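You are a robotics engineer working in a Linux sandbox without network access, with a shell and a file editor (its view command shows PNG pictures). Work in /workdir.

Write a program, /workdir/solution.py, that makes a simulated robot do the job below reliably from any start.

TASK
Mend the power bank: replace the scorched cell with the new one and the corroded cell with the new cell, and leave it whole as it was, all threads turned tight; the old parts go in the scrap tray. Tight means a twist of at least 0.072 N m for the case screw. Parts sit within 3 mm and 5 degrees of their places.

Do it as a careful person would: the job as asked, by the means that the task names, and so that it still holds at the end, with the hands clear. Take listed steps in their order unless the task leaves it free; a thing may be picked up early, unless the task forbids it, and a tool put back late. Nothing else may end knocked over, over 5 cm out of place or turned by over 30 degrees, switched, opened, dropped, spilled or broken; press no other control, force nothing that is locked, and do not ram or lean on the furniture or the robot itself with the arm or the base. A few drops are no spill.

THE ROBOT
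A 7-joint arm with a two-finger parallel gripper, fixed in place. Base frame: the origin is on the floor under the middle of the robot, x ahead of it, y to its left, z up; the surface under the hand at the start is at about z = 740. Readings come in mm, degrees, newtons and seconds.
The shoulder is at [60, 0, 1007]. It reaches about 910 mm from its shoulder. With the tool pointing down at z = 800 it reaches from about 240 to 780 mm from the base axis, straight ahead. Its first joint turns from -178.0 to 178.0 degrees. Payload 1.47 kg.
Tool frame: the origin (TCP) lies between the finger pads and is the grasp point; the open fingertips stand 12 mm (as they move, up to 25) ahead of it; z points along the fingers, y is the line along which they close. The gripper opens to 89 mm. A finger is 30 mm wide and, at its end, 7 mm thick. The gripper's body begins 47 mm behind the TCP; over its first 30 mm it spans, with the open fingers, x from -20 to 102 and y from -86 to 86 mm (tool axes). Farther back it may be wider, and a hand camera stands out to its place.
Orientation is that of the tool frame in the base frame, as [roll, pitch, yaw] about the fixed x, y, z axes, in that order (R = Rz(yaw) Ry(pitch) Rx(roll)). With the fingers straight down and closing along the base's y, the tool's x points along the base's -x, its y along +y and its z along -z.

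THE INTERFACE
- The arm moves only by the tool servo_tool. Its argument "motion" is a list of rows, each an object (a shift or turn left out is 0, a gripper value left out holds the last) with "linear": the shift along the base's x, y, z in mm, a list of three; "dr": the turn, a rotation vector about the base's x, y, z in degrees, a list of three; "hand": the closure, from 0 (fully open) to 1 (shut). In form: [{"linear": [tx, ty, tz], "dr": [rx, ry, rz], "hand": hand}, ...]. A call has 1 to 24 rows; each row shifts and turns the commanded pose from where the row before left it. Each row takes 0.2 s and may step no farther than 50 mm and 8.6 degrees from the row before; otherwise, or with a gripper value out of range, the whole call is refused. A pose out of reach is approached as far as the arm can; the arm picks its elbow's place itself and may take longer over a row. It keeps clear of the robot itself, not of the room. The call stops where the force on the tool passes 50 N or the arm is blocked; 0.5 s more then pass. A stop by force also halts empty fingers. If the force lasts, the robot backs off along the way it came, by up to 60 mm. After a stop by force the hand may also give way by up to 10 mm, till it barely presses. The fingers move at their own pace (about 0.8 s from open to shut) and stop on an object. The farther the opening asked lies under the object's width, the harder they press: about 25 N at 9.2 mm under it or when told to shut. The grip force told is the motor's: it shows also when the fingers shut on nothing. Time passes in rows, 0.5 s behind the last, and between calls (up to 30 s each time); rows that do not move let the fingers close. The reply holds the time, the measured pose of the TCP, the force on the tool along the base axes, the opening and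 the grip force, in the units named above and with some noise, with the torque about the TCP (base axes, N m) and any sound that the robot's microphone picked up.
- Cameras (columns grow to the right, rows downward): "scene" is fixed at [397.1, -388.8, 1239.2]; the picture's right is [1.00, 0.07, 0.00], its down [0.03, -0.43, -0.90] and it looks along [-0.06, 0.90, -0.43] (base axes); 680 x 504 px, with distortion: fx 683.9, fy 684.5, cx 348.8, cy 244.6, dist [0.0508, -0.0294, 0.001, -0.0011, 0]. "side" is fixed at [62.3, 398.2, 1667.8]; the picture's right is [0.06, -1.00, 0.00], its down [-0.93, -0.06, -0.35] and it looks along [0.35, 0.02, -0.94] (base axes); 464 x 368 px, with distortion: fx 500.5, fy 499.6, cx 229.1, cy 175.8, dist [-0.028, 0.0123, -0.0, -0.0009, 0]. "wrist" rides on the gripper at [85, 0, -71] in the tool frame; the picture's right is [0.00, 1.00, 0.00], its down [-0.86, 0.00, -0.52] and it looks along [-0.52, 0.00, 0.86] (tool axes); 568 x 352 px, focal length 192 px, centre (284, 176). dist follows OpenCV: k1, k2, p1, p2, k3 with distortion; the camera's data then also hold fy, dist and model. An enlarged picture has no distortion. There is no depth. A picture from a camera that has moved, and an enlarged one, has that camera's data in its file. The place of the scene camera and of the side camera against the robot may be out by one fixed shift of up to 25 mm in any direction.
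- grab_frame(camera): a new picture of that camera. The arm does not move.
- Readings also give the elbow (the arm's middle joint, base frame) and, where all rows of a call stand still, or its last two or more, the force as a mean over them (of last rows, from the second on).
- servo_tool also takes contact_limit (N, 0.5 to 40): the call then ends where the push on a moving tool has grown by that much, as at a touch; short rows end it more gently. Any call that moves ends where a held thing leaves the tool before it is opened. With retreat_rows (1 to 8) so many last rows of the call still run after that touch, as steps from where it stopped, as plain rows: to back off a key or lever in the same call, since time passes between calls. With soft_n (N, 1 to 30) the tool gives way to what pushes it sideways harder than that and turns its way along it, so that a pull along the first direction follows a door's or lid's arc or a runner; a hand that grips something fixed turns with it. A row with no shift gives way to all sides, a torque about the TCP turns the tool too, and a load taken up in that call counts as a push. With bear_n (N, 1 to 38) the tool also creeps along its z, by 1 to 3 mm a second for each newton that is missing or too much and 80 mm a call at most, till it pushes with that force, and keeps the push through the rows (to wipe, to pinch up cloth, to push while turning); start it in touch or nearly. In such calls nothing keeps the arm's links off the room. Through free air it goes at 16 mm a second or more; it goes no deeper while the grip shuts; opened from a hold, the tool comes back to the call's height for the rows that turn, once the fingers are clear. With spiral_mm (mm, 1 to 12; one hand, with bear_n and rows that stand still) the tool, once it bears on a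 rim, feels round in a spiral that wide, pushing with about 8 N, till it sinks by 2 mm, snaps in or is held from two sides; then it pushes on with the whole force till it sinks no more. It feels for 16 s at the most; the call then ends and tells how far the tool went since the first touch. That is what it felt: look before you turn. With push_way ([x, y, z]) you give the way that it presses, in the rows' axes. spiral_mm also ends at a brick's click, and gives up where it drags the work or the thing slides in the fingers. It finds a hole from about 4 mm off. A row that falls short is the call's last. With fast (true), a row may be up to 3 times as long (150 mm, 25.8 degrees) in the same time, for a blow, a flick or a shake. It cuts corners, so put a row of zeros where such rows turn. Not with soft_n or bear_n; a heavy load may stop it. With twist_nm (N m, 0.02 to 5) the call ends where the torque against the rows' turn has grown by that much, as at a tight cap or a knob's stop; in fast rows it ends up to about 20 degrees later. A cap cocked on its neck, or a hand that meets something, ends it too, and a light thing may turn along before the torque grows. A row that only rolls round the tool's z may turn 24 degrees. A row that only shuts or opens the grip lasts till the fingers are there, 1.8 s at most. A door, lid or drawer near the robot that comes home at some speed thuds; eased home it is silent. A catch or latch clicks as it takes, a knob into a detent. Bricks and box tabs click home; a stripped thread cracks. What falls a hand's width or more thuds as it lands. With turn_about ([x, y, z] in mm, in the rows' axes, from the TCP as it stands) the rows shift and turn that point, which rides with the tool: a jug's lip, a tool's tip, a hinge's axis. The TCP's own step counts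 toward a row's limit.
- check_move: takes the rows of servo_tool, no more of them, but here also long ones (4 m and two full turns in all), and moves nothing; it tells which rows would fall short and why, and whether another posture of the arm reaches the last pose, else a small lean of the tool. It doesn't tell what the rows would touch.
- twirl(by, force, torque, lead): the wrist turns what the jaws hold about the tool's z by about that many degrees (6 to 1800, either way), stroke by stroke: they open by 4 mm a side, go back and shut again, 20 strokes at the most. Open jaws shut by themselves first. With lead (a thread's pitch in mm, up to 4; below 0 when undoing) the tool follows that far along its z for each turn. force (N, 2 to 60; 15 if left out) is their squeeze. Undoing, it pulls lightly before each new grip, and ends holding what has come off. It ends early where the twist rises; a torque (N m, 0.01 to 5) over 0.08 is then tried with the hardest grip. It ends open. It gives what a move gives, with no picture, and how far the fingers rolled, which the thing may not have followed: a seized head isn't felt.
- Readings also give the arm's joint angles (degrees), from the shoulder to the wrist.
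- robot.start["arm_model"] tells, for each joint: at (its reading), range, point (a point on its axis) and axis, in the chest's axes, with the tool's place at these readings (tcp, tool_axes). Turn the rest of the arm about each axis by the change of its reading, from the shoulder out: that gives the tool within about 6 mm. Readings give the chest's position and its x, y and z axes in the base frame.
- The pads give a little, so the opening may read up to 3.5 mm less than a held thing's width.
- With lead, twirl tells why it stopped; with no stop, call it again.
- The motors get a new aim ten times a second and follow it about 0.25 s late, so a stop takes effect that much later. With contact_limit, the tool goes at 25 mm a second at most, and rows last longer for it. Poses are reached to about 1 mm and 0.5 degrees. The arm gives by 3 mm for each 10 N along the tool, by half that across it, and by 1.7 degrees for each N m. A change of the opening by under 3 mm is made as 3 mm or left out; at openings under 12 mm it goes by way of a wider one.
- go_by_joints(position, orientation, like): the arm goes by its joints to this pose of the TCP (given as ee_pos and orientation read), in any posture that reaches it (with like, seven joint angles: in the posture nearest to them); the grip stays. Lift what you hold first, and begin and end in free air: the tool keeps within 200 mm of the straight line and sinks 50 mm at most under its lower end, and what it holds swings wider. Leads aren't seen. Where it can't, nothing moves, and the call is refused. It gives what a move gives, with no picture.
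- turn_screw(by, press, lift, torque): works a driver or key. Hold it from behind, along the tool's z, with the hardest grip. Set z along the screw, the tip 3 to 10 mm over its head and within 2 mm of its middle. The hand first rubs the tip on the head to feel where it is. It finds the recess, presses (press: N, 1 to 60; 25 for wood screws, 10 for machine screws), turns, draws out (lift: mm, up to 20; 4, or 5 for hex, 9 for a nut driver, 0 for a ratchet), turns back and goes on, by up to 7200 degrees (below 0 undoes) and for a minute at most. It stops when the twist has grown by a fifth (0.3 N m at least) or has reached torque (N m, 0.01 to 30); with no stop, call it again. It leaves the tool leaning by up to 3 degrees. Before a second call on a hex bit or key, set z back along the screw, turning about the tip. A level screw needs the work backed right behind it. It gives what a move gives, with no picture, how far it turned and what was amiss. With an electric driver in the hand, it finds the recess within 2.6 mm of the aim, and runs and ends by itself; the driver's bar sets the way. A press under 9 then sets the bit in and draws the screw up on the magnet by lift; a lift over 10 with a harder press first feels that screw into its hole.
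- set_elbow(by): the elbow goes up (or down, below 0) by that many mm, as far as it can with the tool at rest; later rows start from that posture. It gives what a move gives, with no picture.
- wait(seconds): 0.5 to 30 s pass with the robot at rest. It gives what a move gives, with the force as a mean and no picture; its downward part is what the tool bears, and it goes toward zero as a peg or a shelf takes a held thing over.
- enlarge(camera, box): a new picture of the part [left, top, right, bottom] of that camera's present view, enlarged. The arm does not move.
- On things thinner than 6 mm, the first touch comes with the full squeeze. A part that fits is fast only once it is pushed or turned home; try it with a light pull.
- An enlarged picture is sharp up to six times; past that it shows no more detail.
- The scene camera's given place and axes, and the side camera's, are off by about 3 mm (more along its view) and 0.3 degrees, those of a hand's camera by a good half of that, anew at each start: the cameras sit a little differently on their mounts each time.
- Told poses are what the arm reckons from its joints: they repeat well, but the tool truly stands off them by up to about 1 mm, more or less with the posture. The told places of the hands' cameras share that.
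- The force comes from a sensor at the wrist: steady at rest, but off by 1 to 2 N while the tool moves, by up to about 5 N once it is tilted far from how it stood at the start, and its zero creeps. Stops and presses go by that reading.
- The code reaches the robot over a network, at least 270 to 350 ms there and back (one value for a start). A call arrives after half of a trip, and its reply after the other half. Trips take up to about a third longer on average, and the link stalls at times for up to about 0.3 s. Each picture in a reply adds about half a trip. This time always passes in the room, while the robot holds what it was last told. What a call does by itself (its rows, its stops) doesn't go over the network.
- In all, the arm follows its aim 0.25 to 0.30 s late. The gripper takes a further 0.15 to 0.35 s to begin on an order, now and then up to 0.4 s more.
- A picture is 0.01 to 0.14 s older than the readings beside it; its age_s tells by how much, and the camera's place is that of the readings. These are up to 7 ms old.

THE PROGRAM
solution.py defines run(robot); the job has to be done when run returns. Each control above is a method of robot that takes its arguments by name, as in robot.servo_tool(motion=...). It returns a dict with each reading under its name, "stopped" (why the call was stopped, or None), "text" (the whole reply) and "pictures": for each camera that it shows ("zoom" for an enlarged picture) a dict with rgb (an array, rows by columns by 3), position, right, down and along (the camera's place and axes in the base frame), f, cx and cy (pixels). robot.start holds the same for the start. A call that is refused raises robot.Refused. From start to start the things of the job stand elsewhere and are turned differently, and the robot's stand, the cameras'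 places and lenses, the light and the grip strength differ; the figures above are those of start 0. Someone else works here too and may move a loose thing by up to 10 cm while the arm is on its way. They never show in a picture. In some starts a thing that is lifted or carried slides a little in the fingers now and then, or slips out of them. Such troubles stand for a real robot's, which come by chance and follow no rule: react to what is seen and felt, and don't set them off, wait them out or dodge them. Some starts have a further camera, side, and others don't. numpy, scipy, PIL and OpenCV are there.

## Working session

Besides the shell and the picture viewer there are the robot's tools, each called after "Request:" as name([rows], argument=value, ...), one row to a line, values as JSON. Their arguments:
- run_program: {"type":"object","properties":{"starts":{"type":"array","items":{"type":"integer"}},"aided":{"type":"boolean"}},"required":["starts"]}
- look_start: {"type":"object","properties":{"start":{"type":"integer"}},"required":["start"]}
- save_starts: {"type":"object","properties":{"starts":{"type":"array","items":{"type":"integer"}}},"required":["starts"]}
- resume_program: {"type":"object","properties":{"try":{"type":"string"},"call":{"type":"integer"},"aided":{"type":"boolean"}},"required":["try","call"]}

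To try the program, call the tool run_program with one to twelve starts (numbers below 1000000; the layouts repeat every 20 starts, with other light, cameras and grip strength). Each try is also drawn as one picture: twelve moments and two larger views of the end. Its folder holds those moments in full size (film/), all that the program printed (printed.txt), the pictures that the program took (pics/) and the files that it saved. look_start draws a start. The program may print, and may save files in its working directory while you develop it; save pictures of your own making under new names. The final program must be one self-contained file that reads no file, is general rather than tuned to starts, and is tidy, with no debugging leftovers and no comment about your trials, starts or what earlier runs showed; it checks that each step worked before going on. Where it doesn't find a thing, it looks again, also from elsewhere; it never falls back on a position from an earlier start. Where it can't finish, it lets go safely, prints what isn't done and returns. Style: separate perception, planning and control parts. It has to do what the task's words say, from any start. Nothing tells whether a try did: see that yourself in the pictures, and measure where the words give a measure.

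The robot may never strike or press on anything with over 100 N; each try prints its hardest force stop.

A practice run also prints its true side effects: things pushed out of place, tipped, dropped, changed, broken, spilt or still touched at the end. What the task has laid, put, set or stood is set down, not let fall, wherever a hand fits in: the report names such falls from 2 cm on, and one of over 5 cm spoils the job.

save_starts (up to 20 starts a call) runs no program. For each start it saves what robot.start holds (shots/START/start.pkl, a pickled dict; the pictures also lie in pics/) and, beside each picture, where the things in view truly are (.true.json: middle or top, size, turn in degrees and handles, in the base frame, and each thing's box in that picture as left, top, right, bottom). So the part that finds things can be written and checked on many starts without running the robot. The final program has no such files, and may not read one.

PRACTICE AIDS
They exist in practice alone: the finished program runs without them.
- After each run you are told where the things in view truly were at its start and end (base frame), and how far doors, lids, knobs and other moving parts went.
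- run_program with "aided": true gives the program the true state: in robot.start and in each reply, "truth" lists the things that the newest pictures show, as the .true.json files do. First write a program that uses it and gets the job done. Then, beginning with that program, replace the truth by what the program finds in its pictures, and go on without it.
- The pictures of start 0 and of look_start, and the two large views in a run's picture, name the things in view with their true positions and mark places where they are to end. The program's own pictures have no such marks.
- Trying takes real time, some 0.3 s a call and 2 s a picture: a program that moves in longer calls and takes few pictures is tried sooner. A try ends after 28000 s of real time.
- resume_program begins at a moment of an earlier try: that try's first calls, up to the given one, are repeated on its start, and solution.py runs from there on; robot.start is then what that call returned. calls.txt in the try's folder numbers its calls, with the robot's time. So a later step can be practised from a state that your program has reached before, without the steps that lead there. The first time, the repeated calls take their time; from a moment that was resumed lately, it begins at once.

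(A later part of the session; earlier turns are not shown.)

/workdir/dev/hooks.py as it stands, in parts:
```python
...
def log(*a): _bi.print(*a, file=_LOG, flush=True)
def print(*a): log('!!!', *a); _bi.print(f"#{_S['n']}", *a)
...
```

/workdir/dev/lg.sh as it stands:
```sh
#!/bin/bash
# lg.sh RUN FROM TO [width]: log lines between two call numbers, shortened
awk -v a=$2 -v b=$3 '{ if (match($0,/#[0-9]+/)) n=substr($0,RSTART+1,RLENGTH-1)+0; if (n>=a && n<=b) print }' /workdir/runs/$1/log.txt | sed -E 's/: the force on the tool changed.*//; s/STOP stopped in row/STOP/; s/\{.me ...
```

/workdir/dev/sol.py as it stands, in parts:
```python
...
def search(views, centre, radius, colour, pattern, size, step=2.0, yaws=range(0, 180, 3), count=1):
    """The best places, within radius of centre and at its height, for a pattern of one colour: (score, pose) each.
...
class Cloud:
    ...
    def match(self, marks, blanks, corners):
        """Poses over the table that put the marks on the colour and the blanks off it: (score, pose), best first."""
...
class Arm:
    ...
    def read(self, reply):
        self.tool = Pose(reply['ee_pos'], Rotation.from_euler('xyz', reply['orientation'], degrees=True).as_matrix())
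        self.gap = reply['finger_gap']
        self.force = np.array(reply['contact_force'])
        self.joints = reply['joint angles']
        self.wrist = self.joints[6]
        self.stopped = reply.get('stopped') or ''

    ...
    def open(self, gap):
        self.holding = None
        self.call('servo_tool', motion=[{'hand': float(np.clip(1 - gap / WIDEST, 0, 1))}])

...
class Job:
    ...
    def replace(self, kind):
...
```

Request:
run_program(starts=[104,105,106,107,108,109,110,111,112,113,114,115])

```text
start 104: the program ran to its end; ended at 1008 s after 431 calls; force stops 0; side effects: none; picture: runs/048_start104/film.png
truly, at the start (base frame, mm): lower case middle [520.0, 293.0, 789.0], turned -45.0 degrees; circuit board middle [520.0, 293.0, 824.0], turned -45.0 degrees; top cover middle [520.0, 293.0, 808.0], turned -45.0 degrees; cell middle [655.0, 118.0, 776.0], turned -45.0 degrees; cell middle [698.0, 76.0, 776.0], turned -45.0 degrees; case screw middle [478.0, 336.0, 833.0], turned -45.0 degrees; case screw middle [562.0, 251.0, 833.0], turned -45.0 degrees; scrap tray top [272.0, 503.0, 742.0], turned -16.0 degrees; stubby screwdriver middle [719.0, 143.0, 792.0], turned -3.0 degrees
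truly, at the end (base frame, mm): lower case middle [520.0, 293.0, 789.0], turned -45.0 degrees; circuit board middle [520.0, 293.0, 824.0], turned -45.0 degrees; top cover middle [519.0, 294.0, 808.0], turned -45.0 degrees; cell middle [505.0, 309.0, 782.0], turned -45.0 degrees; cell middle [535.0, 279.0, 782.0], turned -45.0 degrees; case screw middle [478.0, 336.0, 833.0], turned 161.0 degrees; case screw middle [562.0, 251.0, 833.0], turned 170.0 degrees; scorched cell middle [250.0, 508.0, 774.0], turned -45.0 degrees; corroded cell middle [293.0, 495.0, 774.0], turned -45.0 degrees; scrap tray top [272.0, 503.0, 742.0], turned -16.0 degrees; stubby screwdriver middle [721.0, 141.0, 792.0], turned 43.0 degrees; leaflet middle [710.0, 459.0, 873.0], turned -54.0 degrees; scrap tray middle [272.0, 503.0, 755.0], turned -16.0 degrees

start 105: the program ran to its end; ended at 1023 s after 423 calls; force stops 0; side effects: none; picture: runs/048_start105/film.png
truly, at the start (base frame, mm): lower case middle [449.0, 223.0, 789.0], turned -45.0 degrees; top cover middle [449.0, 223.0, 808.0], turned -45.0 degrees; cell middle [585.0, 47.0, 776.0], turned -45.0 degrees; cell middle [627.0, 5.0, 776.0], turned -45.0 degrees; case screw middle [407.0, 265.0, 833.0], turned -45.0 degrees; case screw middle [491.0, 181.0, 833.0], turned -45.0 degrees; scrap tray top [277.0, 476.0, 742.0], turned -65.0 degrees; scrap tray middle [277.0, 476.0, 755.0], turned -65.0 degrees
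truly, at the end (base frame, mm): lower case middle [450.0, 223.0, 789.0], turned -45.0 degrees; circuit board middle [450.0, 223.0, 824.0], turned -45.0 degrees; top cover middle [450.0, 223.0, 808.0], turned -45.0 degrees; cell middle [435.0, 237.0, 782.0], turned -42.0 degrees; cell middle [465.0, 208.0, 782.0], turned -45.0 degrees; case screw middle [408.0, 265.0, 833.0], turned 155.0 degrees; case screw middle [492.0, 181.0, 833.0], turned 165.0 degrees; scorched cell middle [266.0, 498.0, 774.0], turned -45.0 degrees; corroded cell middle [285.0, 458.0, 774.0], turned -45.0 degrees; scrap tray top [277.0, 477.0, 742.0], turned -65.0 degrees; stubby screwdriver middle [645.0, 69.0, 792.0], turned 25.0 degrees; scrap tray middle [277.0, 477.0, 755.0], turned -65.0 degrees; leaflet middle [666.0, 481.0, 873.0], turned -38.0 degrees

start 106: the program ran to its end; ended at 989 s after 422 calls; force stops 0; side effects: none; picture: runs/048_start106/film.png
truly, at the start (base frame, mm): lower case middle [484.0, 258.0, 789.0], turned -45.0 degrees; circuit board middle [484.0, 258.0, 824.0], turned -45.0 degrees; top cover middle [484.0, 258.0, 808.0], turned -45.0 degrees; cell middle [620.0, 83.0, 776.0], turned -45.0 degrees; cell middle [663.0, 40.0, 776.0], turned -45.0 degrees; case screw middle [442.0, 300.0, 833.0], turned -45.0 degrees; case screw middle [526.0, 216.0, 833.0], turned -45.0 degrees; scrap tray top [297.0, 389.0, 742.0], turned -63.0 degrees; stubby screwdriver middle [684.0, 107.0, 792.0], turned -3.0 degrees
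truly, at the end (base frame, mm): lower case middle [485.0, 258.0, 789.0], turned -45.0 degrees; circuit board middle [485.0, 257.0, 824.0], turned -45.0 degrees; top cover middle [485.0, 258.0, 808.0], turned -46.0 degrees; cell middle [470.0, 273.0, 782.0], turned -46.0 degrees; cell middle [500.0, 243.0, 782.0], turned -45.0 degrees; case screw middle [443.0, 300.0, 833.0], turned 151.0 degrees; case screw middle [527.0, 216.0, 833.0], turned 168.0 degrees; scorched cell middle [284.0, 408.0, 774.0], turned -45.0 degrees; corroded cell middle [304.0, 369.0, 774.0], turned -45.0 degrees; scrap tray top [297.0, 389.0, 742.0], turned -63.0 degrees; stubby screwdriver middle [685.0, 107.0, 792.0], turned 41.0 degrees; scrap tray middle [297.0, 389.0, 755.0], turned -63.0 degrees; leaflet middle [700.0, 422.0, 873.0], turned -33.0 degrees

start 107: the program ran to its end; ended at 1000 s after 424 calls; force stops 0; side effects: none; picture: runs/048_start107/film.png
truly, at the start (base frame, mm): lower case middle [449.0, 223.0, 789.0], turned -45.0 degrees; circuit board middle [449.0, 223.0, 824.0], turned -45.0 degrees; top cover middle [449.0, 223.0, 808.0], turned -45.0 degrees; cell middle [585.0, 47.0, 776.0], turned -45.0 degrees; cell middle [627.0, 5.0, 776.0], turned -45.0 degrees; case screw middle [407.0, 265.0, 833.0], turned -45.0 degrees; case screw middle [491.0, 181.0, 833.0], turned -45.0 degrees; scrap tray top [284.0, 467.0, 742.0], turned -81.0 degrees; scrap tray middle [284.0, 467.0, 755.0], turned -81.0 degrees; leaflet middle [589.0, 504.0, 873.0], turned -39.0 degrees
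truly, at the end (base frame, mm): lower case middle [449.0, 223.0, 789.0], turned -45.0 degrees; circuit board middle [449.0, 223.0, 824.0], turned -45.0 degrees; top cover middle [449.0, 223.0, 808.0], turned -45.0 degrees; cell middle [434.0, 238.0, 782.0], turned -38.0 degrees; cell middle [464.0, 208.0, 782.0], turned -45.0 degrees; case screw middle [407.0, 265.0, 833.0], turned 157.0 degrees; case screw middle [491.0, 181.0, 833.0], turned 171.0 degrees; scorched cell middle [280.0, 488.0, 774.0], turned -45.0 degrees; corroded cell middle [286.0, 444.0, 774.0], turned -31.0 degrees; scrap tray top [284.0, 467.0, 742.0], turned -81.0 degrees; stubby screwdriver middle [650.0, 72.0, 792.0], turned -21.0 degrees; scrap tray middle [284.0, 467.0, 755.0], turned -81.0 degrees; leaflet middle [589.0, 504.0, 873.0], turned -39.0 degrees

start 108: the program ran to its end; ended at 983 s after 417 calls; force stops 0; side effects: none; picture: runs/048_start108/film.png
truly, at the start (base frame, mm): lower case middle [520.0, 223.0, 789.0], turned -45.0 degrees; circuit board middle [520.0, 223.0, 824.0], turned -45.0 degrees; top cover middle [520.0, 223.0, 808.0], turned -45.0 degrees; cell middle [655.0, 47.0, 776.0], turned -45.0 degrees; cell middle [698.0, 5.0, 776.0], turned -45.0 degrees; case screw middle [478.0, 265.0, 833.0], turned -45.0 degrees; case screw middle [562.0, 181.0, 833.0], turned -45.0 degrees; scrap tray top [358.0, 298.0, 742.0], turned -69.0 degrees; scrap tray middle [358.0, 298.0, 755.0], turned -69.0 degrees
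truly, at the end (base frame, mm): lower case middle [520.0, 223.0, 789.0], turned -45.0 degrees; circuit board middle [520.0, 222.0, 824.0], turned -45.0 degrees; top cover middle [521.0, 222.0, 808.0], turned -45.0 degrees; cell middle [505.0, 237.0, 782.0], turned -45.0 degrees; cell middle [536.0, 208.0, 782.0], turned -45.0 degrees; case screw middle [478.0, 265.0, 833.0], turned 164.0 degrees; case screw middle [562.0, 180.0, 833.0], turned 163.0 degrees; scorched cell middle [350.0, 323.0, 774.0], turned -46.0 degrees; corroded cell middle [366.0, 282.0, 774.0], turned -45.0 degrees; scrap tray top [358.0, 298.0, 742.0], turned -69.0 degrees; scrap tray middle [358.0, 298.0, 755.0], turned -69.0 degrees; stubby screwdriver middle [717.0, 70.0, 792.0], turned 14.0 degrees; leaflet middle [789.0, 385.0, 873.0], turned -41.0 degrees

start 109: the program ran to its end; ended at 993 s after 415 calls; force stops 0; side effects: none; picture: runs/048_start109/film.png
truly, at the start (base frame, mm): lower case middle [378.0, 293.0, 789.0], turned -45.0 degrees; circuit board middle [378.0, 293.0, 824.0], turned -45.0 degrees; top cover middle [378.0, 293.0, 808.0], turned -45.0 degrees; cell middle [514.0, 118.0, 776.0], turned -45.0 degrees; cell middle [557.0, 76.0, 776.0], turned -45.0 degrees; case screw middle [336.0, 335.0, 833.0], turned -45.0 degrees; case screw middle [420.0, 251.0, 833.0], turned -45.0 degrees; scrap tray top [171.0, 437.0, 742.0], turned -54.0 degrees; stubby screwdriver middle [578.0, 143.0, 792.0], turned -3.0 degrees
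truly, at the end (base frame, mm): lower case middle [379.0, 293.0, 789.0], turned -45.0 degrees; circuit board middle [379.0, 293.0, 824.0], turned -45.0 degrees; top cover middle [380.0, 293.0, 808.0], turned -45.0 degrees; cell middle [364.0, 308.0, 782.0], turned -45.0 degrees; cell middle [394.0, 278.0, 782.0], turned -45.0 degrees; case screw middle [337.0, 335.0, 833.0], turned 170.0 degrees; case screw middle [421.0, 251.0, 833.0], turned 155.0 degrees; scorched cell middle [156.0, 457.0, 774.0], turned -45.0 degrees; corroded cell middle [183.0, 422.0, 774.0], turned -45.0 degrees; scrap tray top [171.0, 437.0, 742.0], turned -54.0 degrees; stubby screwdriver middle [579.0, 142.0, 792.0], turned 35.0 degrees; scrap tray middle [171.0, 437.0, 755.0], turned -54.0 degrees; leaflet middle [575.0, 559.0, 873.0], turned -61.0 degrees

start 110: the program ran to its end; ended at 1029 s after 447 calls; force stops 0; side effects: none; picture: runs/048_start110/film.png
truly, at the start (base frame, mm): lower case middle [414.0, 399.0, 789.0], turned -45.0 degrees; circuit board middle [414.0, 399.0, 824.0], turned -45.0 degrees; top cover middle [414.0, 399.0, 808.0], turned -45.0 degrees; cell middle [549.0, 224.0, 776.0], turned -45.0 degrees; cell middle [592.0, 182.0, 776.0], turned -45.0 degrees; case screw middle [372.0, 442.0, 833.0], turned -45.0 degrees; case screw middle [456.0, 357.0, 833.0], turned -45.0 degrees; scrap tray top [331.0, 709.0, 742.0], turned -76.0 degrees
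truly, at the end (base frame, mm): lower case middle [414.0, 400.0, 789.0], turned -45.0 degrees; circuit board middle [414.0, 399.0, 824.0], turned -45.0 degrees; top cover middle [414.0, 400.0, 808.0], turned -45.0 degrees; cell middle [399.0, 414.0, 782.0], turned -45.0 degrees; cell middle [429.0, 384.0, 782.0], turned -45.0 degrees; case screw middle [372.0, 442.0, 833.0], turned 174.0 degrees; case screw middle [456.0, 357.0, 833.0], turned 161.0 degrees; scorched cell middle [317.0, 667.0, 774.0], turned -135.0 degrees; corroded cell middle [314.0, 705.0, 774.0], turned 105.0 degrees; scrap tray top [331.0, 709.0, 742.0], turned -76.0 degrees; stubby screwdriver middle [615.0, 248.0, 792.0], turned -3.0 degrees; leaflet middle [641.0, 562.0, 873.0], turned -48.0 degrees; scrap tray middle [331.0, 709.0, 755.0], turned -76.0 degrees

start 111: the program ran to its end; ended at 982 s after 416 calls; force stops 0; side effects: none; picture: runs/048_start111/film.png
truly, at the start (base frame, mm): lower case middle [378.0, 293.0, 789.0], turned -45.0 degrees; circuit board middle [378.0, 293.0, 824.0], turned -45.0 degrees; top cover middle [378.0, 293.0, 808.0], turned -45.0 degrees; cell middle [514.0, 118.0, 776.0], turned -45.0 degrees; cell middle [557.0, 76.0, 776.0], turned -45.0 degrees; case screw middle [336.0, 335.0, 833.0], turned -45.0 degrees; case screw middle [420.0, 251.0, 833.0], turned -45.0 degrees; scrap tray top [282.0, 452.0, 742.0], turned -11.0 degrees; stubby screwdriver middle [578.0, 143.0, 792.0], turned -3.0 degrees
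truly, at the end (base frame, mm): lower case middle [379.0, 294.0, 789.0], turned -45.0 degrees; circuit board middle [379.0, 293.0, 824.0], turned -45.0 degrees; top cover middle [379.0, 293.0, 808.0], turned -45.0 degrees; cell middle [363.0, 309.0, 782.0], turned -45.0 degrees; cell middle [393.0, 278.0, 782.0], turned -45.0 degrees; case screw middle [337.0, 336.0, 833.0], turned 172.0 degrees; case screw middle [421.0, 252.0, 833.0], turned 149.0 degrees; scorched cell middle [262.0, 455.0, 774.0], turned -45.0 degrees; corroded cell middle [305.0, 446.0, 774.0], turned -45.0 degrees; scrap tray top [282.0, 452.0, 742.0], turned -11.0 degrees; scrap tray middle [282.0, 452.0, 755.0], turned -11.0 degrees; stubby screwdriver middle [580.0, 140.0, 792.0], turned 85.0 degrees; leaflet middle [590.0, 459.0, 873.0], turned -37.0 degrees

start 112: the program ran to its end; ended at 975 s after 425 calls; force stops 0; side effects: none; picture: runs/048_start112/film.png
truly, at the start (base frame, mm): lower case middle [425.0, -110.0, 789.0], turned -90.0 degrees; circuit board middle [425.0, -110.0, 824.0], turned -90.0 degrees; top cover middle [425.0, -110.0, 808.0], turned -90.0 degrees; cell middle [397.0, -330.0, 776.0], turned -90.0 degrees; cell middle [397.0, -390.0, 776.0], turned -90.0 degrees; case screw middle [425.0, -51.0, 833.0], turned -90.0 degrees; case screw middle [425.0, -170.0, 833.0], turned -90.0 degrees; scrap tray top [500.0, 202.0, 742.0], turned -118.0 degrees; scrap tray middle [500.0, 202.0, 755.0], turned -118.0 degrees; leaflet middle [732.0, -102.0, 873.0], turned -86.0 degrees
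truly, at the end (base frame, mm): lower case middle [425.0, -110.0, 789.0], turned -90.0 degrees; circuit board middle [425.0, -110.0, 824.0], turned -90.0 degrees; top cover middle [425.0, -111.0, 808.0], turned -90.0 degrees; cell middle [425.0, -90.0, 782.0], turned -90.0 degrees; cell middle [425.0, -131.0, 782.0], turned -90.0 degrees; case screw middle [425.0, -51.0, 833.0], turned 125.0 degrees; case screw middle [425.0, -170.0, 833.0], turned 126.0 degrees; scorched cell middle [508.0, 220.0, 774.0], turned -90.0 degrees; corroded cell middle [487.0, 181.0, 774.0], turned -90.0 degrees; scrap tray top [500.0, 202.0, 742.0], turned -118.0 degrees; stubby screwdriver middle [460.0, -360.0, 792.0], turned 7.0 degrees; leaflet middle [732.0, -102.0, 873.0], turned -86.0 degrees; scrap tray middle [500.0, 202.0, 755.0], turned -118.0 degrees

start 113: the program ran to its end; ended at 1029 s after 443 calls; force stops 0; side effects: none; picture: runs/048_start113/film.png
truly, at the start (base frame, mm): lower case middle [414.0, 258.0, 789.0], turned -45.0 degrees; circuit board middle [414.0, 258.0, 824.0], turned -45.0 degrees; top cover middle [414.0, 258.0, 808.0], turned -45.0 degrees; cell middle [549.0, 83.0, 776.0], turned -45.0 degrees; cell middle [592.0, 40.0, 776.0], turned -45.0 degrees; case screw middle [372.0, 300.0, 833.0], turned -45.0 degrees; case screw middle [456.0, 216.0, 833.0], turned -45.0 degrees; scrap tray top [167.0, 468.0, 742.0], turned -71.0 degrees; stubby screwdriver middle [613.0, 108.0, 792.0], turned -3.0 degrees
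truly, at the end (base frame, mm): lower case middle [414.0, 258.0, 789.0], turned -45.0 degrees; circuit board middle [414.0, 258.0, 824.0], turned -45.0 degrees; top cover middle [415.0, 258.0, 808.0], turned -45.0 degrees; cell middle [399.0, 273.0, 782.0], turned -45.0 degrees; cell middle [429.0, 243.0, 782.0], turned -45.0 degrees; case screw middle [372.0, 300.0, 833.0], turned 168.0 degrees; case screw middle [456.0, 216.0, 833.0], turned 166.0 degrees; scorched cell middle [161.0, 489.0, 774.0], turned -45.0 degrees; corroded cell middle [176.0, 448.0, 774.0], turned -45.0 degrees; scrap tray top [167.0, 468.0, 742.0], turned -71.0 degrees; stubby screwdriver middle [615.0, 107.0, 792.0], turned 17.0 degrees; leaflet middle [564.0, 481.0, 873.0], turned -32.0 degrees; scrap tray middle [167.0, 468.0, 755.0], turned -71.0 degrees

start 114: the program ran to its end; ended at 976 s after 419 calls; force stops 0; side effects: none; picture: runs/048_start114/film.png
truly, at the start (base frame, mm): lower case middle [425.0, -160.0, 789.0], turned -90.0 degrees; circuit board middle [425.0, -160.0, 824.0], turned -90.0 degrees; top cover middle [425.0, -160.0, 808.0], turned -90.0 degrees; cell middle [397.0, -380.0, 776.0], turned -90.0 degrees; cell middle [397.0, -440.0, 776.0], turned -90.0 degrees; case screw middle [425.0, -101.0, 833.0], turned -90.0 degrees; case screw middle [425.0, -220.0, 833.0], turned -90.0 degrees; scrap tray top [352.0, 66.0, 742.0], turned -107.0 degrees; stubby screwdriver middle [460.0, -407.0, 792.0], turned -48.0 degrees
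truly, at the end (base frame, mm): lower case middle [425.0, -160.0, 789.0], turned -90.0 degrees; circuit board middle [426.0, -161.0, 824.0], turned -90.0 degrees; top cover middle [426.0, -161.0, 808.0], turned -90.0 degrees; cell middle [425.0, -140.0, 782.0], turned -90.0 degrees; cell middle [425.0, -181.0, 782.0], turned -90.0 degrees; case screw middle [425.0, -101.0, 833.0], turned 123.0 degrees; case screw middle [425.0, -220.0, 833.0], turned 119.0 degrees; scorched cell middle [358.0, 87.0, 774.0], turned -90.0 degrees; corroded cell middle [346.0, 45.0, 774.0], turned -90.0 degrees; scrap tray top [352.0, 66.0, 742.0], turned -107.0 degrees; stubby screwdriver middle [457.0, -411.0, 792.0], turned 18.0 degrees; scrap tray middle [352.0, 66.0, 755.0], turned -107.0 degrees; leaflet middle [637.0, -282.0, 873.0], turned -86.0 degrees

start 115: the program ran to its end; ended at 1078 s after 444 calls; force stops 0; side effects: none; picture: runs/048_start115/film.png
truly, at the start (base frame, mm): lower case middle [425.0, -10.0, 789.0], turned -90.0 degrees; circuit board middle [425.0, -10.0, 824.0], turned -90.0 degrees; top cover middle [425.0, -10.0, 808.0], turned -90.0 degrees; cell middle [397.0, -230.0, 776.0], turned -90.0 degrees; cell middle [397.0, -290.0, 776.0], turned -90.0 degrees; case screw middle [425.0, 49.0, 833.0], turned -90.0 degrees; case screw middle [425.0, -70.0, 833.0], turned -90.0 degrees; scrap tray top [530.0, 194.0, 742.0], turned -99.0 degrees; scrap tray middle [530.0, 194.0, 755.0], turned -99.0 degrees
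truly, at the end (base frame, mm): lower case middle [425.0, -10.0, 789.0], turned -90.0 degrees; circuit board middle [426.0, -10.0, 824.0], turned -90.0 degrees; top cover middle [425.0, -10.0, 808.0], turned -90.0 degrees; cell middle [426.0, 11.0, 782.0], turned -90.0 degrees; cell middle [425.0, -32.0, 782.0], turned -89.0 degrees; case screw middle [425.0, 49.0, 833.0], turned 122.0 degrees; case screw middle [425.0, -70.0, 833.0], turned 122.0 degrees; scorched cell middle [532.0, 207.0, 774.0], turned -90.0 degrees; corroded cell middle [527.0, 172.0, 774.0], turned -91.0 degrees; scrap tray top [530.0, 194.0, 742.0], turned -99.0 degrees; stubby screwdriver middle [460.0, -261.0, 792.0], turned 71.0 degrees; scrap tray middle [530.0, 194.0, 755.0], turned -99.0 degrees; leaflet middle [727.0, 40.0, 873.0], turned -89.0 degrees
```

View /workdir/runs/048_start107/film.png

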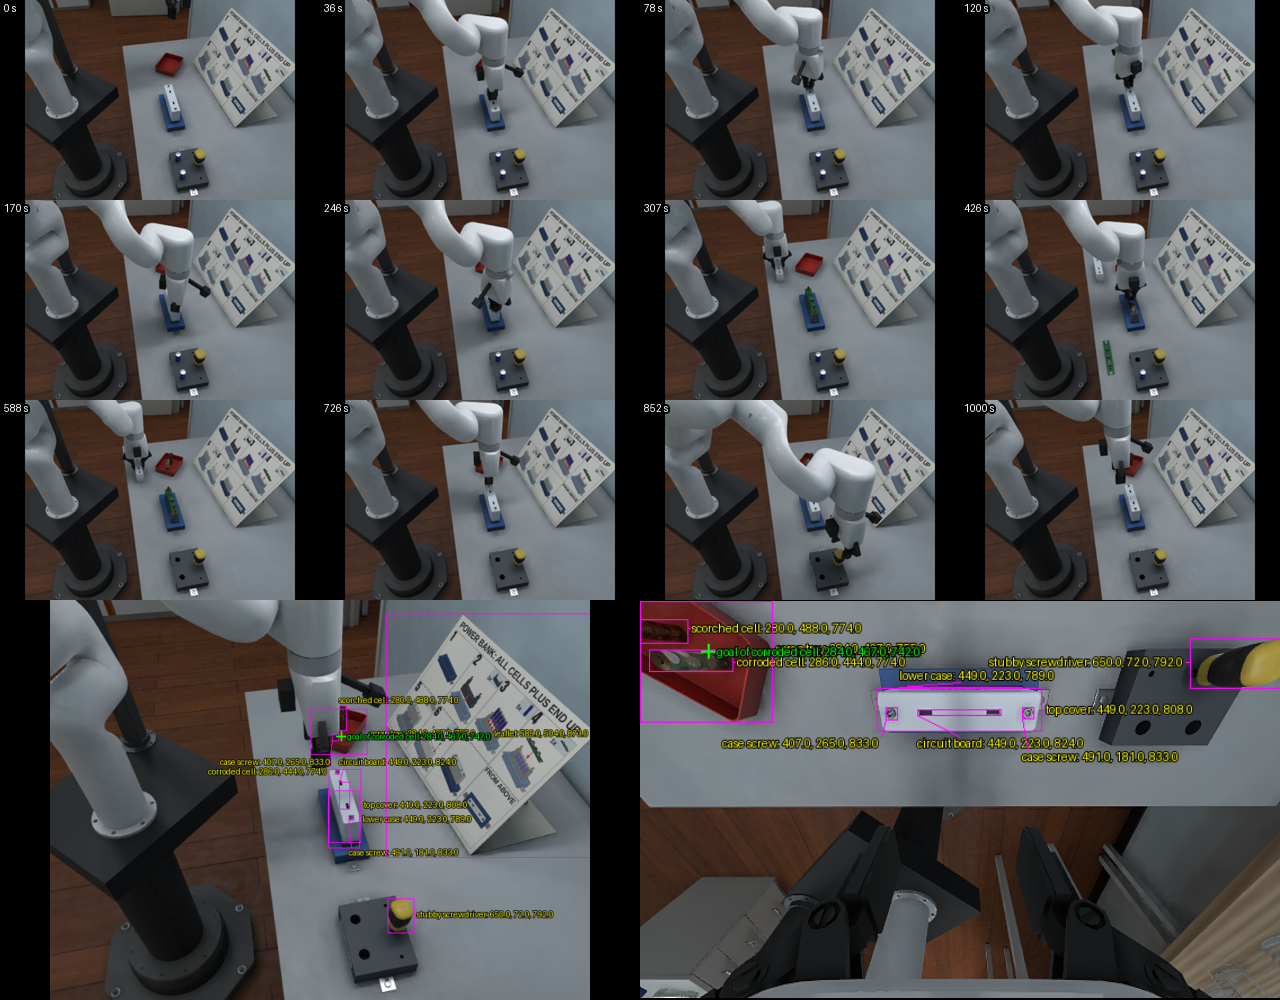

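```bash
cd /workdir && ls runs/048_start107 | grep -v "^v[0-9]"; cat > dev/audit.py <<'EOF'
import sys,re,glob,collections
import numpy as np
for d in sorted(glob.glob(f'/workdir/runs/{sys.argv[1]}_*'),key=lambda d:int(d.split('start')[1])):
    L=open(d+'/log.txt').read().split('\n'); sh=collections.defaultdict(list)
    for l in L:
        m=re.match(r"  fit (\w+)<(\w+)?<?(\w+)?.*share ([\d.]+)",l)
        if m: sh[m[1]+('.'+m[3] if m[1]=='find_resting' and m[3] else '')].append(float(m[4]))
    F=[(np.linalg.norm([float(x) for x in m[2].split()]),m[1]) for l in L if (m:=re.match(r'(#\d+ \d+s \S*).* F \[([^\]]*)\]',l))]
    print(d.split('/')[-1], 'spirals',[l.split()[0] for l in L if ' spiral<' in l], 'drives',[m[1] for l in L if (m:=re.search(r"'turned': ([-\d.]+)",l))], 'h',[round(float(l.split()[-1]),1) for l in L if '> height' in l],
          'F %.0f %s'%(max(F)[0],max(F)[1].split()[0]), 'low',{k.replace('find_',''):min(v) for k,v in sh.items() if min(v)<0.85 and k not in('find_tray',)}, 'oor',sum('out of reach' in l for l in L),'heard',[l.split()[0]+l.split("'heard':")[1][:20] for l in L if "'heard'" in l], [l[:60] for l in L if l.startswith('!!!')] or '')
EOF
python3 dev/audit.py 048 | cut -c1-420
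```

```text
calls.txt
film
film.png
log.txt
pics
printed.txt
solution.py
table.pkl
048_start104 spirals [] drives ['5.0', '5.0'] h [4.7, 4.9, 0.2, -0.1] F 5 #50 low {} oor 0 heard [] 
048_start105 spirals ['#197'] drives ['19.0', '19.0'] h [4.8, 4.9, 0.2, 0.2] F 10 #197 low {'case': 0.74} oor 0 heard [] 
048_start106 spirals [] drives ['20.0', '20.0'] h [4.8, 4.8, 0.2, 0.2] F 4 #76 low {'case': 0.72} oor 0 heard [] 
048_start107 spirals [] drives ['3.0', '99.0'] h [4.8, 4.7, -0.0, 0.1] F 2 #386 low {} oor 0 heard [] 
048_start108 spirals [] drives ['18.0', '19.0'] h [4.9, 4.6, -0.0, -0.4] F 3 #338 low {'case': 0.82} oor 0 heard [] 
048_start109 spirals [] drives ['19.0', '19.0'] h [4.5, 4.6, -0.2, -0.2] F 3 #347 low {'case': 0.76} oor 0 heard [] 
048_start110 spirals [] drives ['19.0', '20.0'] h [4.7, 4.7, -0.0, 0.1] F 3 #46 low {'case': 0.77} oor 0 heard [] 
048_start111 spirals [] drives ['4.0', '19.0'] h [4.9, 4.7, 0.1, 0.0] F 3 #280 low {'case': 0.73} oor 0 heard [] 
048_start112 spirals [] drives ['5.0', '4.0'] h [4.7, 4.9, -0.1, 0.0] F 2 #93 low {'case': 0.82} oor 0 heard [] 
048_start113 spirals [] drives ['18.0', '4.0'] h [5.1, 4.9, 0.1, 0.3] F 3 #47 low {'case': 0.64} oor 0 heard [] 
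048_start114 spirals [] drives ['19.0', '19.0'] h [4.6, 4.9, -0.1, -0.0] F 3 #339 low {'case': 0.7} oor 0 heard [] 
048_start115 spirals ['#240', '#266'] drives ['18.0', '20.0'] h [4.6, 4.5, -0.1, -0.2] F 9 #240 low {} oor 0 heard [] 
```

```bash
cd /workdir && dev/lg.sh 048_start105 180 202 170 | grep -v "pic v" | cut -c1-200; echo; dev/lg.sh 048_start115 222 272 170 | grep -v "pic v" | cut -c1-200
```

```text
#180 408s go<take<pick [220.11 -28.3 108.2] y-179.8 t[-0.4 -0.] F [-0. -0.3 0.1] Tz 0.01 g 27.7 0.0 
 fit find_resting<sight<take ['v024'] x [-0.1 0.69 0. 0. -0. 0.] share 1.00
 > find_resting [219.59 -28.23 3.99] y0.0 t[-0. -0.]
#182 410s take<pick<mount [220.04 -28.37 108.3] y-179.8 t[-0.4 -0.1] F [-0.2 -0.2 0.2] Tz 0.02 g 27.7 0.0 
#183 413s reach<take<pick [219.26 -28.44 74.9] y-179.8 t[-0.4 -0.] F [0.1 -0.2 0.2] Tz 0.02 g 27.7 0.0 
#184 414s reach<take<pick [219.54 -28.3 72.1] y179.7 t[0.3 -0.] F [0.3 -0.3 0.1] Tz 0.02 g 28.1 0.1 
#185 416s open<shut<grasp [219.61 -28.37 72.2] y179.7 t[0.3 -0.] F [-0. -0.1 0.3] Tz 0.02 g 15.8 28.0 
#186 418s rise<take<pick [219.33 -27.94 78.8] y179.7 t[0.3 -0.] F [-0.3 -0.1 -0.3] Tz 0.01 g 15.8 28.1 
#187 423s carry<mount<replace [-20.72 -58.34 117.9] y-179.9 t[0.3 0.] F [-0.3 -0.1 -0.3] Tz 0.02 g 15.8 27.9 
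 > held ('[-20.63 -58.08 49.72] y0.1 t[0.3 0.]', 'moved 0.5') [0.98, 0.98, 0.98]
#189 427s carry<lower<put [-20.96 -0.43 120.6] y-179.8 t[0. -0.2] F [0.1 -0. -0.1] Tz 0.01 g 15.8 28.0 
#190 428s reach<lower<put [-20.19 -0.36 120.6] y-179.9 t[0. -0.2] F [-0.1 0.4 -0.3] Tz 0.01 g 15.8 27.7 
#191 432s feel<lower<put [-21.11 -0.43 106.7] y-179.9 t[0. -0.2] F [-0.2 0.1 -0.1] Tz 0.01 g 15.8 27.8 STOP 14
#192 433s rise<lower<put [-20.12 0.14 112.3] y-179.9 t[0. -0.2] F [-0.2 0.2 -0.4] Tz 0.01 g 15.8 28.1 
 > held ('[-20.33 0.5 44.74] y0.1 t[-0. -0.2]', 'moved 0.7') [0.97, 0.97, 0.97]
#194 437s carry<lower<put [-20.75 -0.5 120.3] y-179.4 t[-0.1 0.5] F [0. 0.3 -0.3] Tz 0.01 g 15.8 28.1 
#195 438s reach<lower<put [-20.61 -0.64 120.3] y-179.4 t[-0.1 0.5] F [-0.1 0.1 -0.3] Tz 0.01 g 15.8 27.7 
#196 441s feel<lower<put [-20.96 -0.57 107.] y-179.6 t[-0. 0.2] F [-0.3 0. 0.2] Tz 0.02 g 15.8 28.1 STOP 13
#197 462s spiral<lower<put [-22.3 2.33 77.8] y-178.7 t[-0. 1.5] F [-1.5 -5.9 7.4] Tz 0.01 g 15.8 27.8 {'the tool went since the first touch': [0.8, 2.8, -0.2]}
#198 464s open<release<put [-22.02 1.91 77.9] y-178.8 t[-0. 1.6] F [0.1 0.1 -0.1] Tz 0.0 g 28.1 0.2 
#199 466s release<put<mount [-21.66 4.38 112.3] y-178.7 t[0.1 0.9] F [-0.1 0. -0.2] Tz 0.01 g 28.1 0.1 
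 fit find_resting<sight<put ['v027'] x [0.1 0.68 0. -0. -0. 0.] share 1.00
 > find_resting [-21.14 0.17 10.] y0.2 t[-0. -0.]
#201 468s go<look_at_tray<scrap [-21.73 4.45 145.2] y-178.8 t[0.1 0.9] F [-0.2 0.1 -0.1] Tz 0.01 g 28.1 0.0 
#202 472s go<look_at_tray<scrap [-302.77 -11.87 239.8] y90.2 t[0.2 0.1] F [-0.1 0.1 0.3] Tz 0.02 g 28.1 0.1 

 fit find_case<look_at_case<mount ['v033'] x [-0.07 -0.02 0. -0. -0. -0.18] share 0.94
 > find_case [0.13 -0.67 0.01] y-0.1 t[0. 0.]
 > choose_hold [('hold', array([-0., -0., 68.]), 0), '[280.53 -29.39 3.99] y-0.1 t[0. 0.]', '[21.33 -0.72 10.01] y-0.1 t[0. 0.]']
#223 507s go<take<pick [280.79 -29.6 108.5] y-179.8 t[-0. 0.2] F [0.2 0.1 -0.5] Tz -0.01 g 27.9 0.1 
 fit find_resting<sight<take ['v034'] x [0.25 0.75 0. 0. -0. 0.] share 0.97
 > find_resting [279.78 -29.14 3.99] y-0.1 t[0. -0.]
#225 510s take<pick<mount [279.8 -28.8 108.6] y-179.8 t[-0. 0.2] F [0.2 -0.2 -0.3] Tz -0.01 g 27.5 0.3 
#226 512s reach<take<pick [280.19 -29.4 74.7] y-179.8 t[-0. 0.2] F [0.1 -0.3 -0.4] Tz -0.01 g 27.5 0.0 
#227 514s reach<take<pick [279.39 -28.9 72.1] y-179.8 t[-0. 0.2] F [0.2 0.1 -0.2] Tz -0.02 g 27.5 0.1 
#228 516s open<shut<grasp [279.39 -28.9 72.] y-179.8 t[-0. 0.2] F [0.2 -0.1 -0.2] Tz -0.01 g 16.1 28.0 
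#229 517s rise<take<pick [279.49 -28.9 78.9] y-179.8 t[-0. 0.2] F [0.6 -0.2 -1.1] Tz -0.02 g 16.1 28.1 
#230 523s carry<mount<replace [21.41 -58.9 118.] y179.7 t[0.3 -0.3] F [0.2 -0.2 -1.1] Tz -0.02 g 16.1 27.6 
 > held ('[21.61 -58.47 49.6] y-0.3 t[0.4 -0.2]', 'moved 0.5') [0.96, 0.99, 1.0]
#232 528s carry<lower<put [20.97 -1.1 119.4] y179.7 t[-0.1 0.1] F [0. 0.1 -1.2] Tz -0.02 g 16.1 27.6 
#233 529s reach<lower<put [21.07 -1.1 119.6] y179.7 t[-0.1 0.1] F [0.4 -0.1 -1.1] Tz -0.02 g 16.1 28.3 
#234 532s feel<lower<put [20.47 -0.3 107.1] y179.7 t[-0.1 0.1] F [-0.1 -0.1 -0.3] Tz -0.01 g 16.1 28.4 STOP 13
#235 534s rise<lower<put [21.07 -0.3 112.4] y179.7 t[-0.1 0.1] F [0.4 -0.2 -0.6] Tz -0.01 g 16.1 28.3 
 > held ('[20.58 -0.48 45.28] y-0.3 t[-0.2 0.1]', 'moved 0.9') [0.92, 0.94, 0.95]
#237 537s carry<lower<put [20.97 -0.5 119.7] y179.7 t[-0.1 0.1] F [0.2 0.1 -1.] Tz -0.01 g 16.1 28.0 
#238 538s reach<lower<put [20.97 -0.6 119.7] y179.7 t[-0.1 0.1] F [0.3 -0.1 -0.9] Tz -0.02 g 16.1 28.6 
#239 542s feel<lower<put [20.77 -1. 107.3] y179.7 t[-0.1 0.1] F [0.1 -0.1 -0.9] Tz -0.02 g 16.1 27.9 STOP 14
#240 563s spiral<lower<put [20.18 1.41 77.9] y-179.3 t[-0.5 0.9] F [-1. -7. 6.3] Tz -0.02 g 16.1 27.3 {'the tool went since the first touch': [2.2, 0.7, -0.1]}
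#241 566s open<release<put [20.27 0.9 78.] y-179.3 t[-0.4 0.9] F [0.3 -0.2 -0.5] Tz -0.02 g 27.5 0.0 
#242 568s release<put<mount [20.19 5.31 113.8] y-179.3 t[-0.8 0.5] F [0.1 -0.3 -0.5] Tz -0.02 g 27.9 0.0 
 fit find_resting<sight<put ['v037'] x [0.58 0.08 0. -0. -0. 0.] share 1.00
 > find_resting [21.25 -0.14 10.01] y-0.1 t[-0. -0.]
#244 570s go<look_at_cells<close_case [19.89 4.61 144.6] y-179.3 t[-0.8 0.5] F [0.3 -0.1 -0.8] Tz -0.02 g 27.9 0.0 
#245 574s go<look_at_cells<close_case [0.87 -0.64 149.4] y90.0 t[-0.2 -0.3] F [0.7 -0.5 -0.4] Tz -0.01 g 27.9 0.0 
 > cell_kinds ['good', 'good', 'good', 'good', 'good']
#247 576s go<look_at_case<mount [-0.19 -60.54 149.6] y90.1 t[0.1 0.1] F [0.3 0.1 -0.4] Tz -0.02 g 27.9 0.1 
 fit find_case<look_at_case<mount ['v039'] x [-0.06 0.91 0. -0. 0. 0.13] share 0.90
 > find_case [0.08 0.24 0.01] y-0.0 t[0. 0.]
 > choose_hold [('hold', array([-0. , -0. , 28.3]), 0), '[-171.45 -113.79 0.1] y-0.4 t[-0. -0.]', '[0.08 0.24 76.01] y-0.0 t[0. 0.]']
#249 581s go<take<pick [-171.14 -114.27 63.1] y179.6 t[-0.1 -0.1] F [0.4 -0. -0.1] Tz -0.01 g 24.9 0.0 
 fit find_resting<sight<take ['v040'] x [0.13 -0.08 -0. -0. 0. -0.05] share 1.00
 > find_resting [-171.37 -113.66 0.1] y-0.4 t[-0. -0.]
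#251 583s take<pick<mount [-171.24 -114.17 63.3] y179.6 t[-0.1 -0.1] F [0.4 -0.2 -0.2] Tz -0.01 g 24.9 0.1 
#252 586s reach<take<pick [-171.54 -113.87 31.5] y179.6 t[-0. -0.1] F [0.3 -0.1 -0.2] Tz -0.01 g 24.9 0.1 
#253 588s reach<take<pick [-171.54 -113.97 28.4] y179.6 t[-0.1 -0.1] F [0.3 -0. -0.4] Tz 0.0 g 24.9 0.0 
#254 590s open<shut<grasp [-171.64 -113.87 28.5] y179.6 t[-0. -0.1] F [0.3 -0.1 -0.4] Tz 0.0 g 14.1 27.9 
#255 591s rise<take<pick [-171.54 -113.97 35.3] y179.6 t[-0. -0.1] F [0.3 -0.3 -0.8] Tz -0.01 g 14.1 27.9 
#256 596s carry<mount<close_case [-0.18 -57.54 78.2] y-179.9 t[-0.1 0.3] F [0.4 -0.2 -0.8] Tz -0.01 g 14.1 28.0 
 > held ('[-0.59 -58.04 50.57] y0.1 t[0.2 0.3]', 'moved 1.0') [0.93, 0.93, 1.0]
#258 600s carry<lower<put [-0.43 0.56 132.3] y-179.9 t[-0.1 -0.2] F [0.4 -0.1 -0.4] Tz -0.01 g 14.1 27.8 
#259 602s reach<lower<put [-0.43 0.46 132.3] y-179.9 t[-0.1 -0.2] F [0.4 -0.2 -0.8] Tz -0.01 g 14.1 27.4 
#260 605s feel<lower<put [-0.23 0.36 121.2] y-179.9 t[-0.1 -0.2] F [0.4 -0.2 -0.1] Tz -0.02 g 14.1 27.8 STOP 12
#261 606s rise<lower<put [-0.23 0.56 126.3] y-179.9 t[-0.1 -0.2] F [0.4 -0.1 -0.7] Tz -0.02 g 14.1 28.0 
 > held ('[-0.75 0.43 98.73] y0.2 t[0. -0.2]', 'moved 1.1') [0.95, 0.95, 1.0]
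#263 609s carry<lower<put [-0.13 0.26 132.2] y179.6 t[0.3 0.1] F [0.3 -0.4 -0.8] Tz -0.02 g 14.1 27.7 
#264 611s reach<lower<put [-0.13 0.26 132.3] y179.6 t[0.3 0.1] F [0.4 -0.5 -0.7] Tz -0.02 g 14.1 27.6 
#265 614s feel<lower<put [-0.53 0.06 120.6] y179.6 t[0.4 0.1] F [0.3 -0.2 -0.1] Tz -0.02 g 14.1 27.7 STOP 12
#266 621s spiral<lower<put [-1.33 0.56 104.7] y-180.0 t[-3.3 -0.] F [-0. -0.1 0.2] Tz -0.02 g 14.1 27.9 STOP 3: it sank and bears again, or is held from two sides; the co
#267 622s open<release<put [-1.23 0.66 104.7] y-180.0 t[-3.2 -0.] F [0.4 -0. -0.4] Tz -0.01 g 26.0 0.0 
#268 624s release<put<mount [-0.93 0.66 131.2] y-180.0 t[-3.2 -0.1] F [0.6 -0.4 -0.6] Tz -0.03 g 26.0 0.1 
 fit find_resting<sight<put ['v043'] x [-0.04 -0.04 0. -0. 0. -0.] share 0.92
 > find_resting [0.12 0.2 76.02] y-0.0 t[-0. 0.]
#270 626s go<look_at_case<mount [-1.13 0.16 145.3] y-180.0 t[-3.2 -0.1] F [0.3 -0.1 -0.5] Tz -0.02 g 26.0 0.0 
#271 630s go<look_at_case<mount [0.01 -59.14 150.2] y90.0 t[0.2 0.1] F [0.2 -0.1 -0.7] Tz -0.02 g 26.0 0.1 
 fit find_case<look_at_case<mount ['v044'] x [-0.26 0.1 0. 0. -0. -0.01] share 0.97
 > find_case [-0.18 0.34 0.02] y-0.0 t[0. 0.]
 > choose_hold [('hold', array([-0., -0., 55.]), 0), '[-271.53 -23.89 0.1] y-0.2 t[-0. -0.]', '[-0.18 0.34 40.02] y-0.0 t[0. 0.]']
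```

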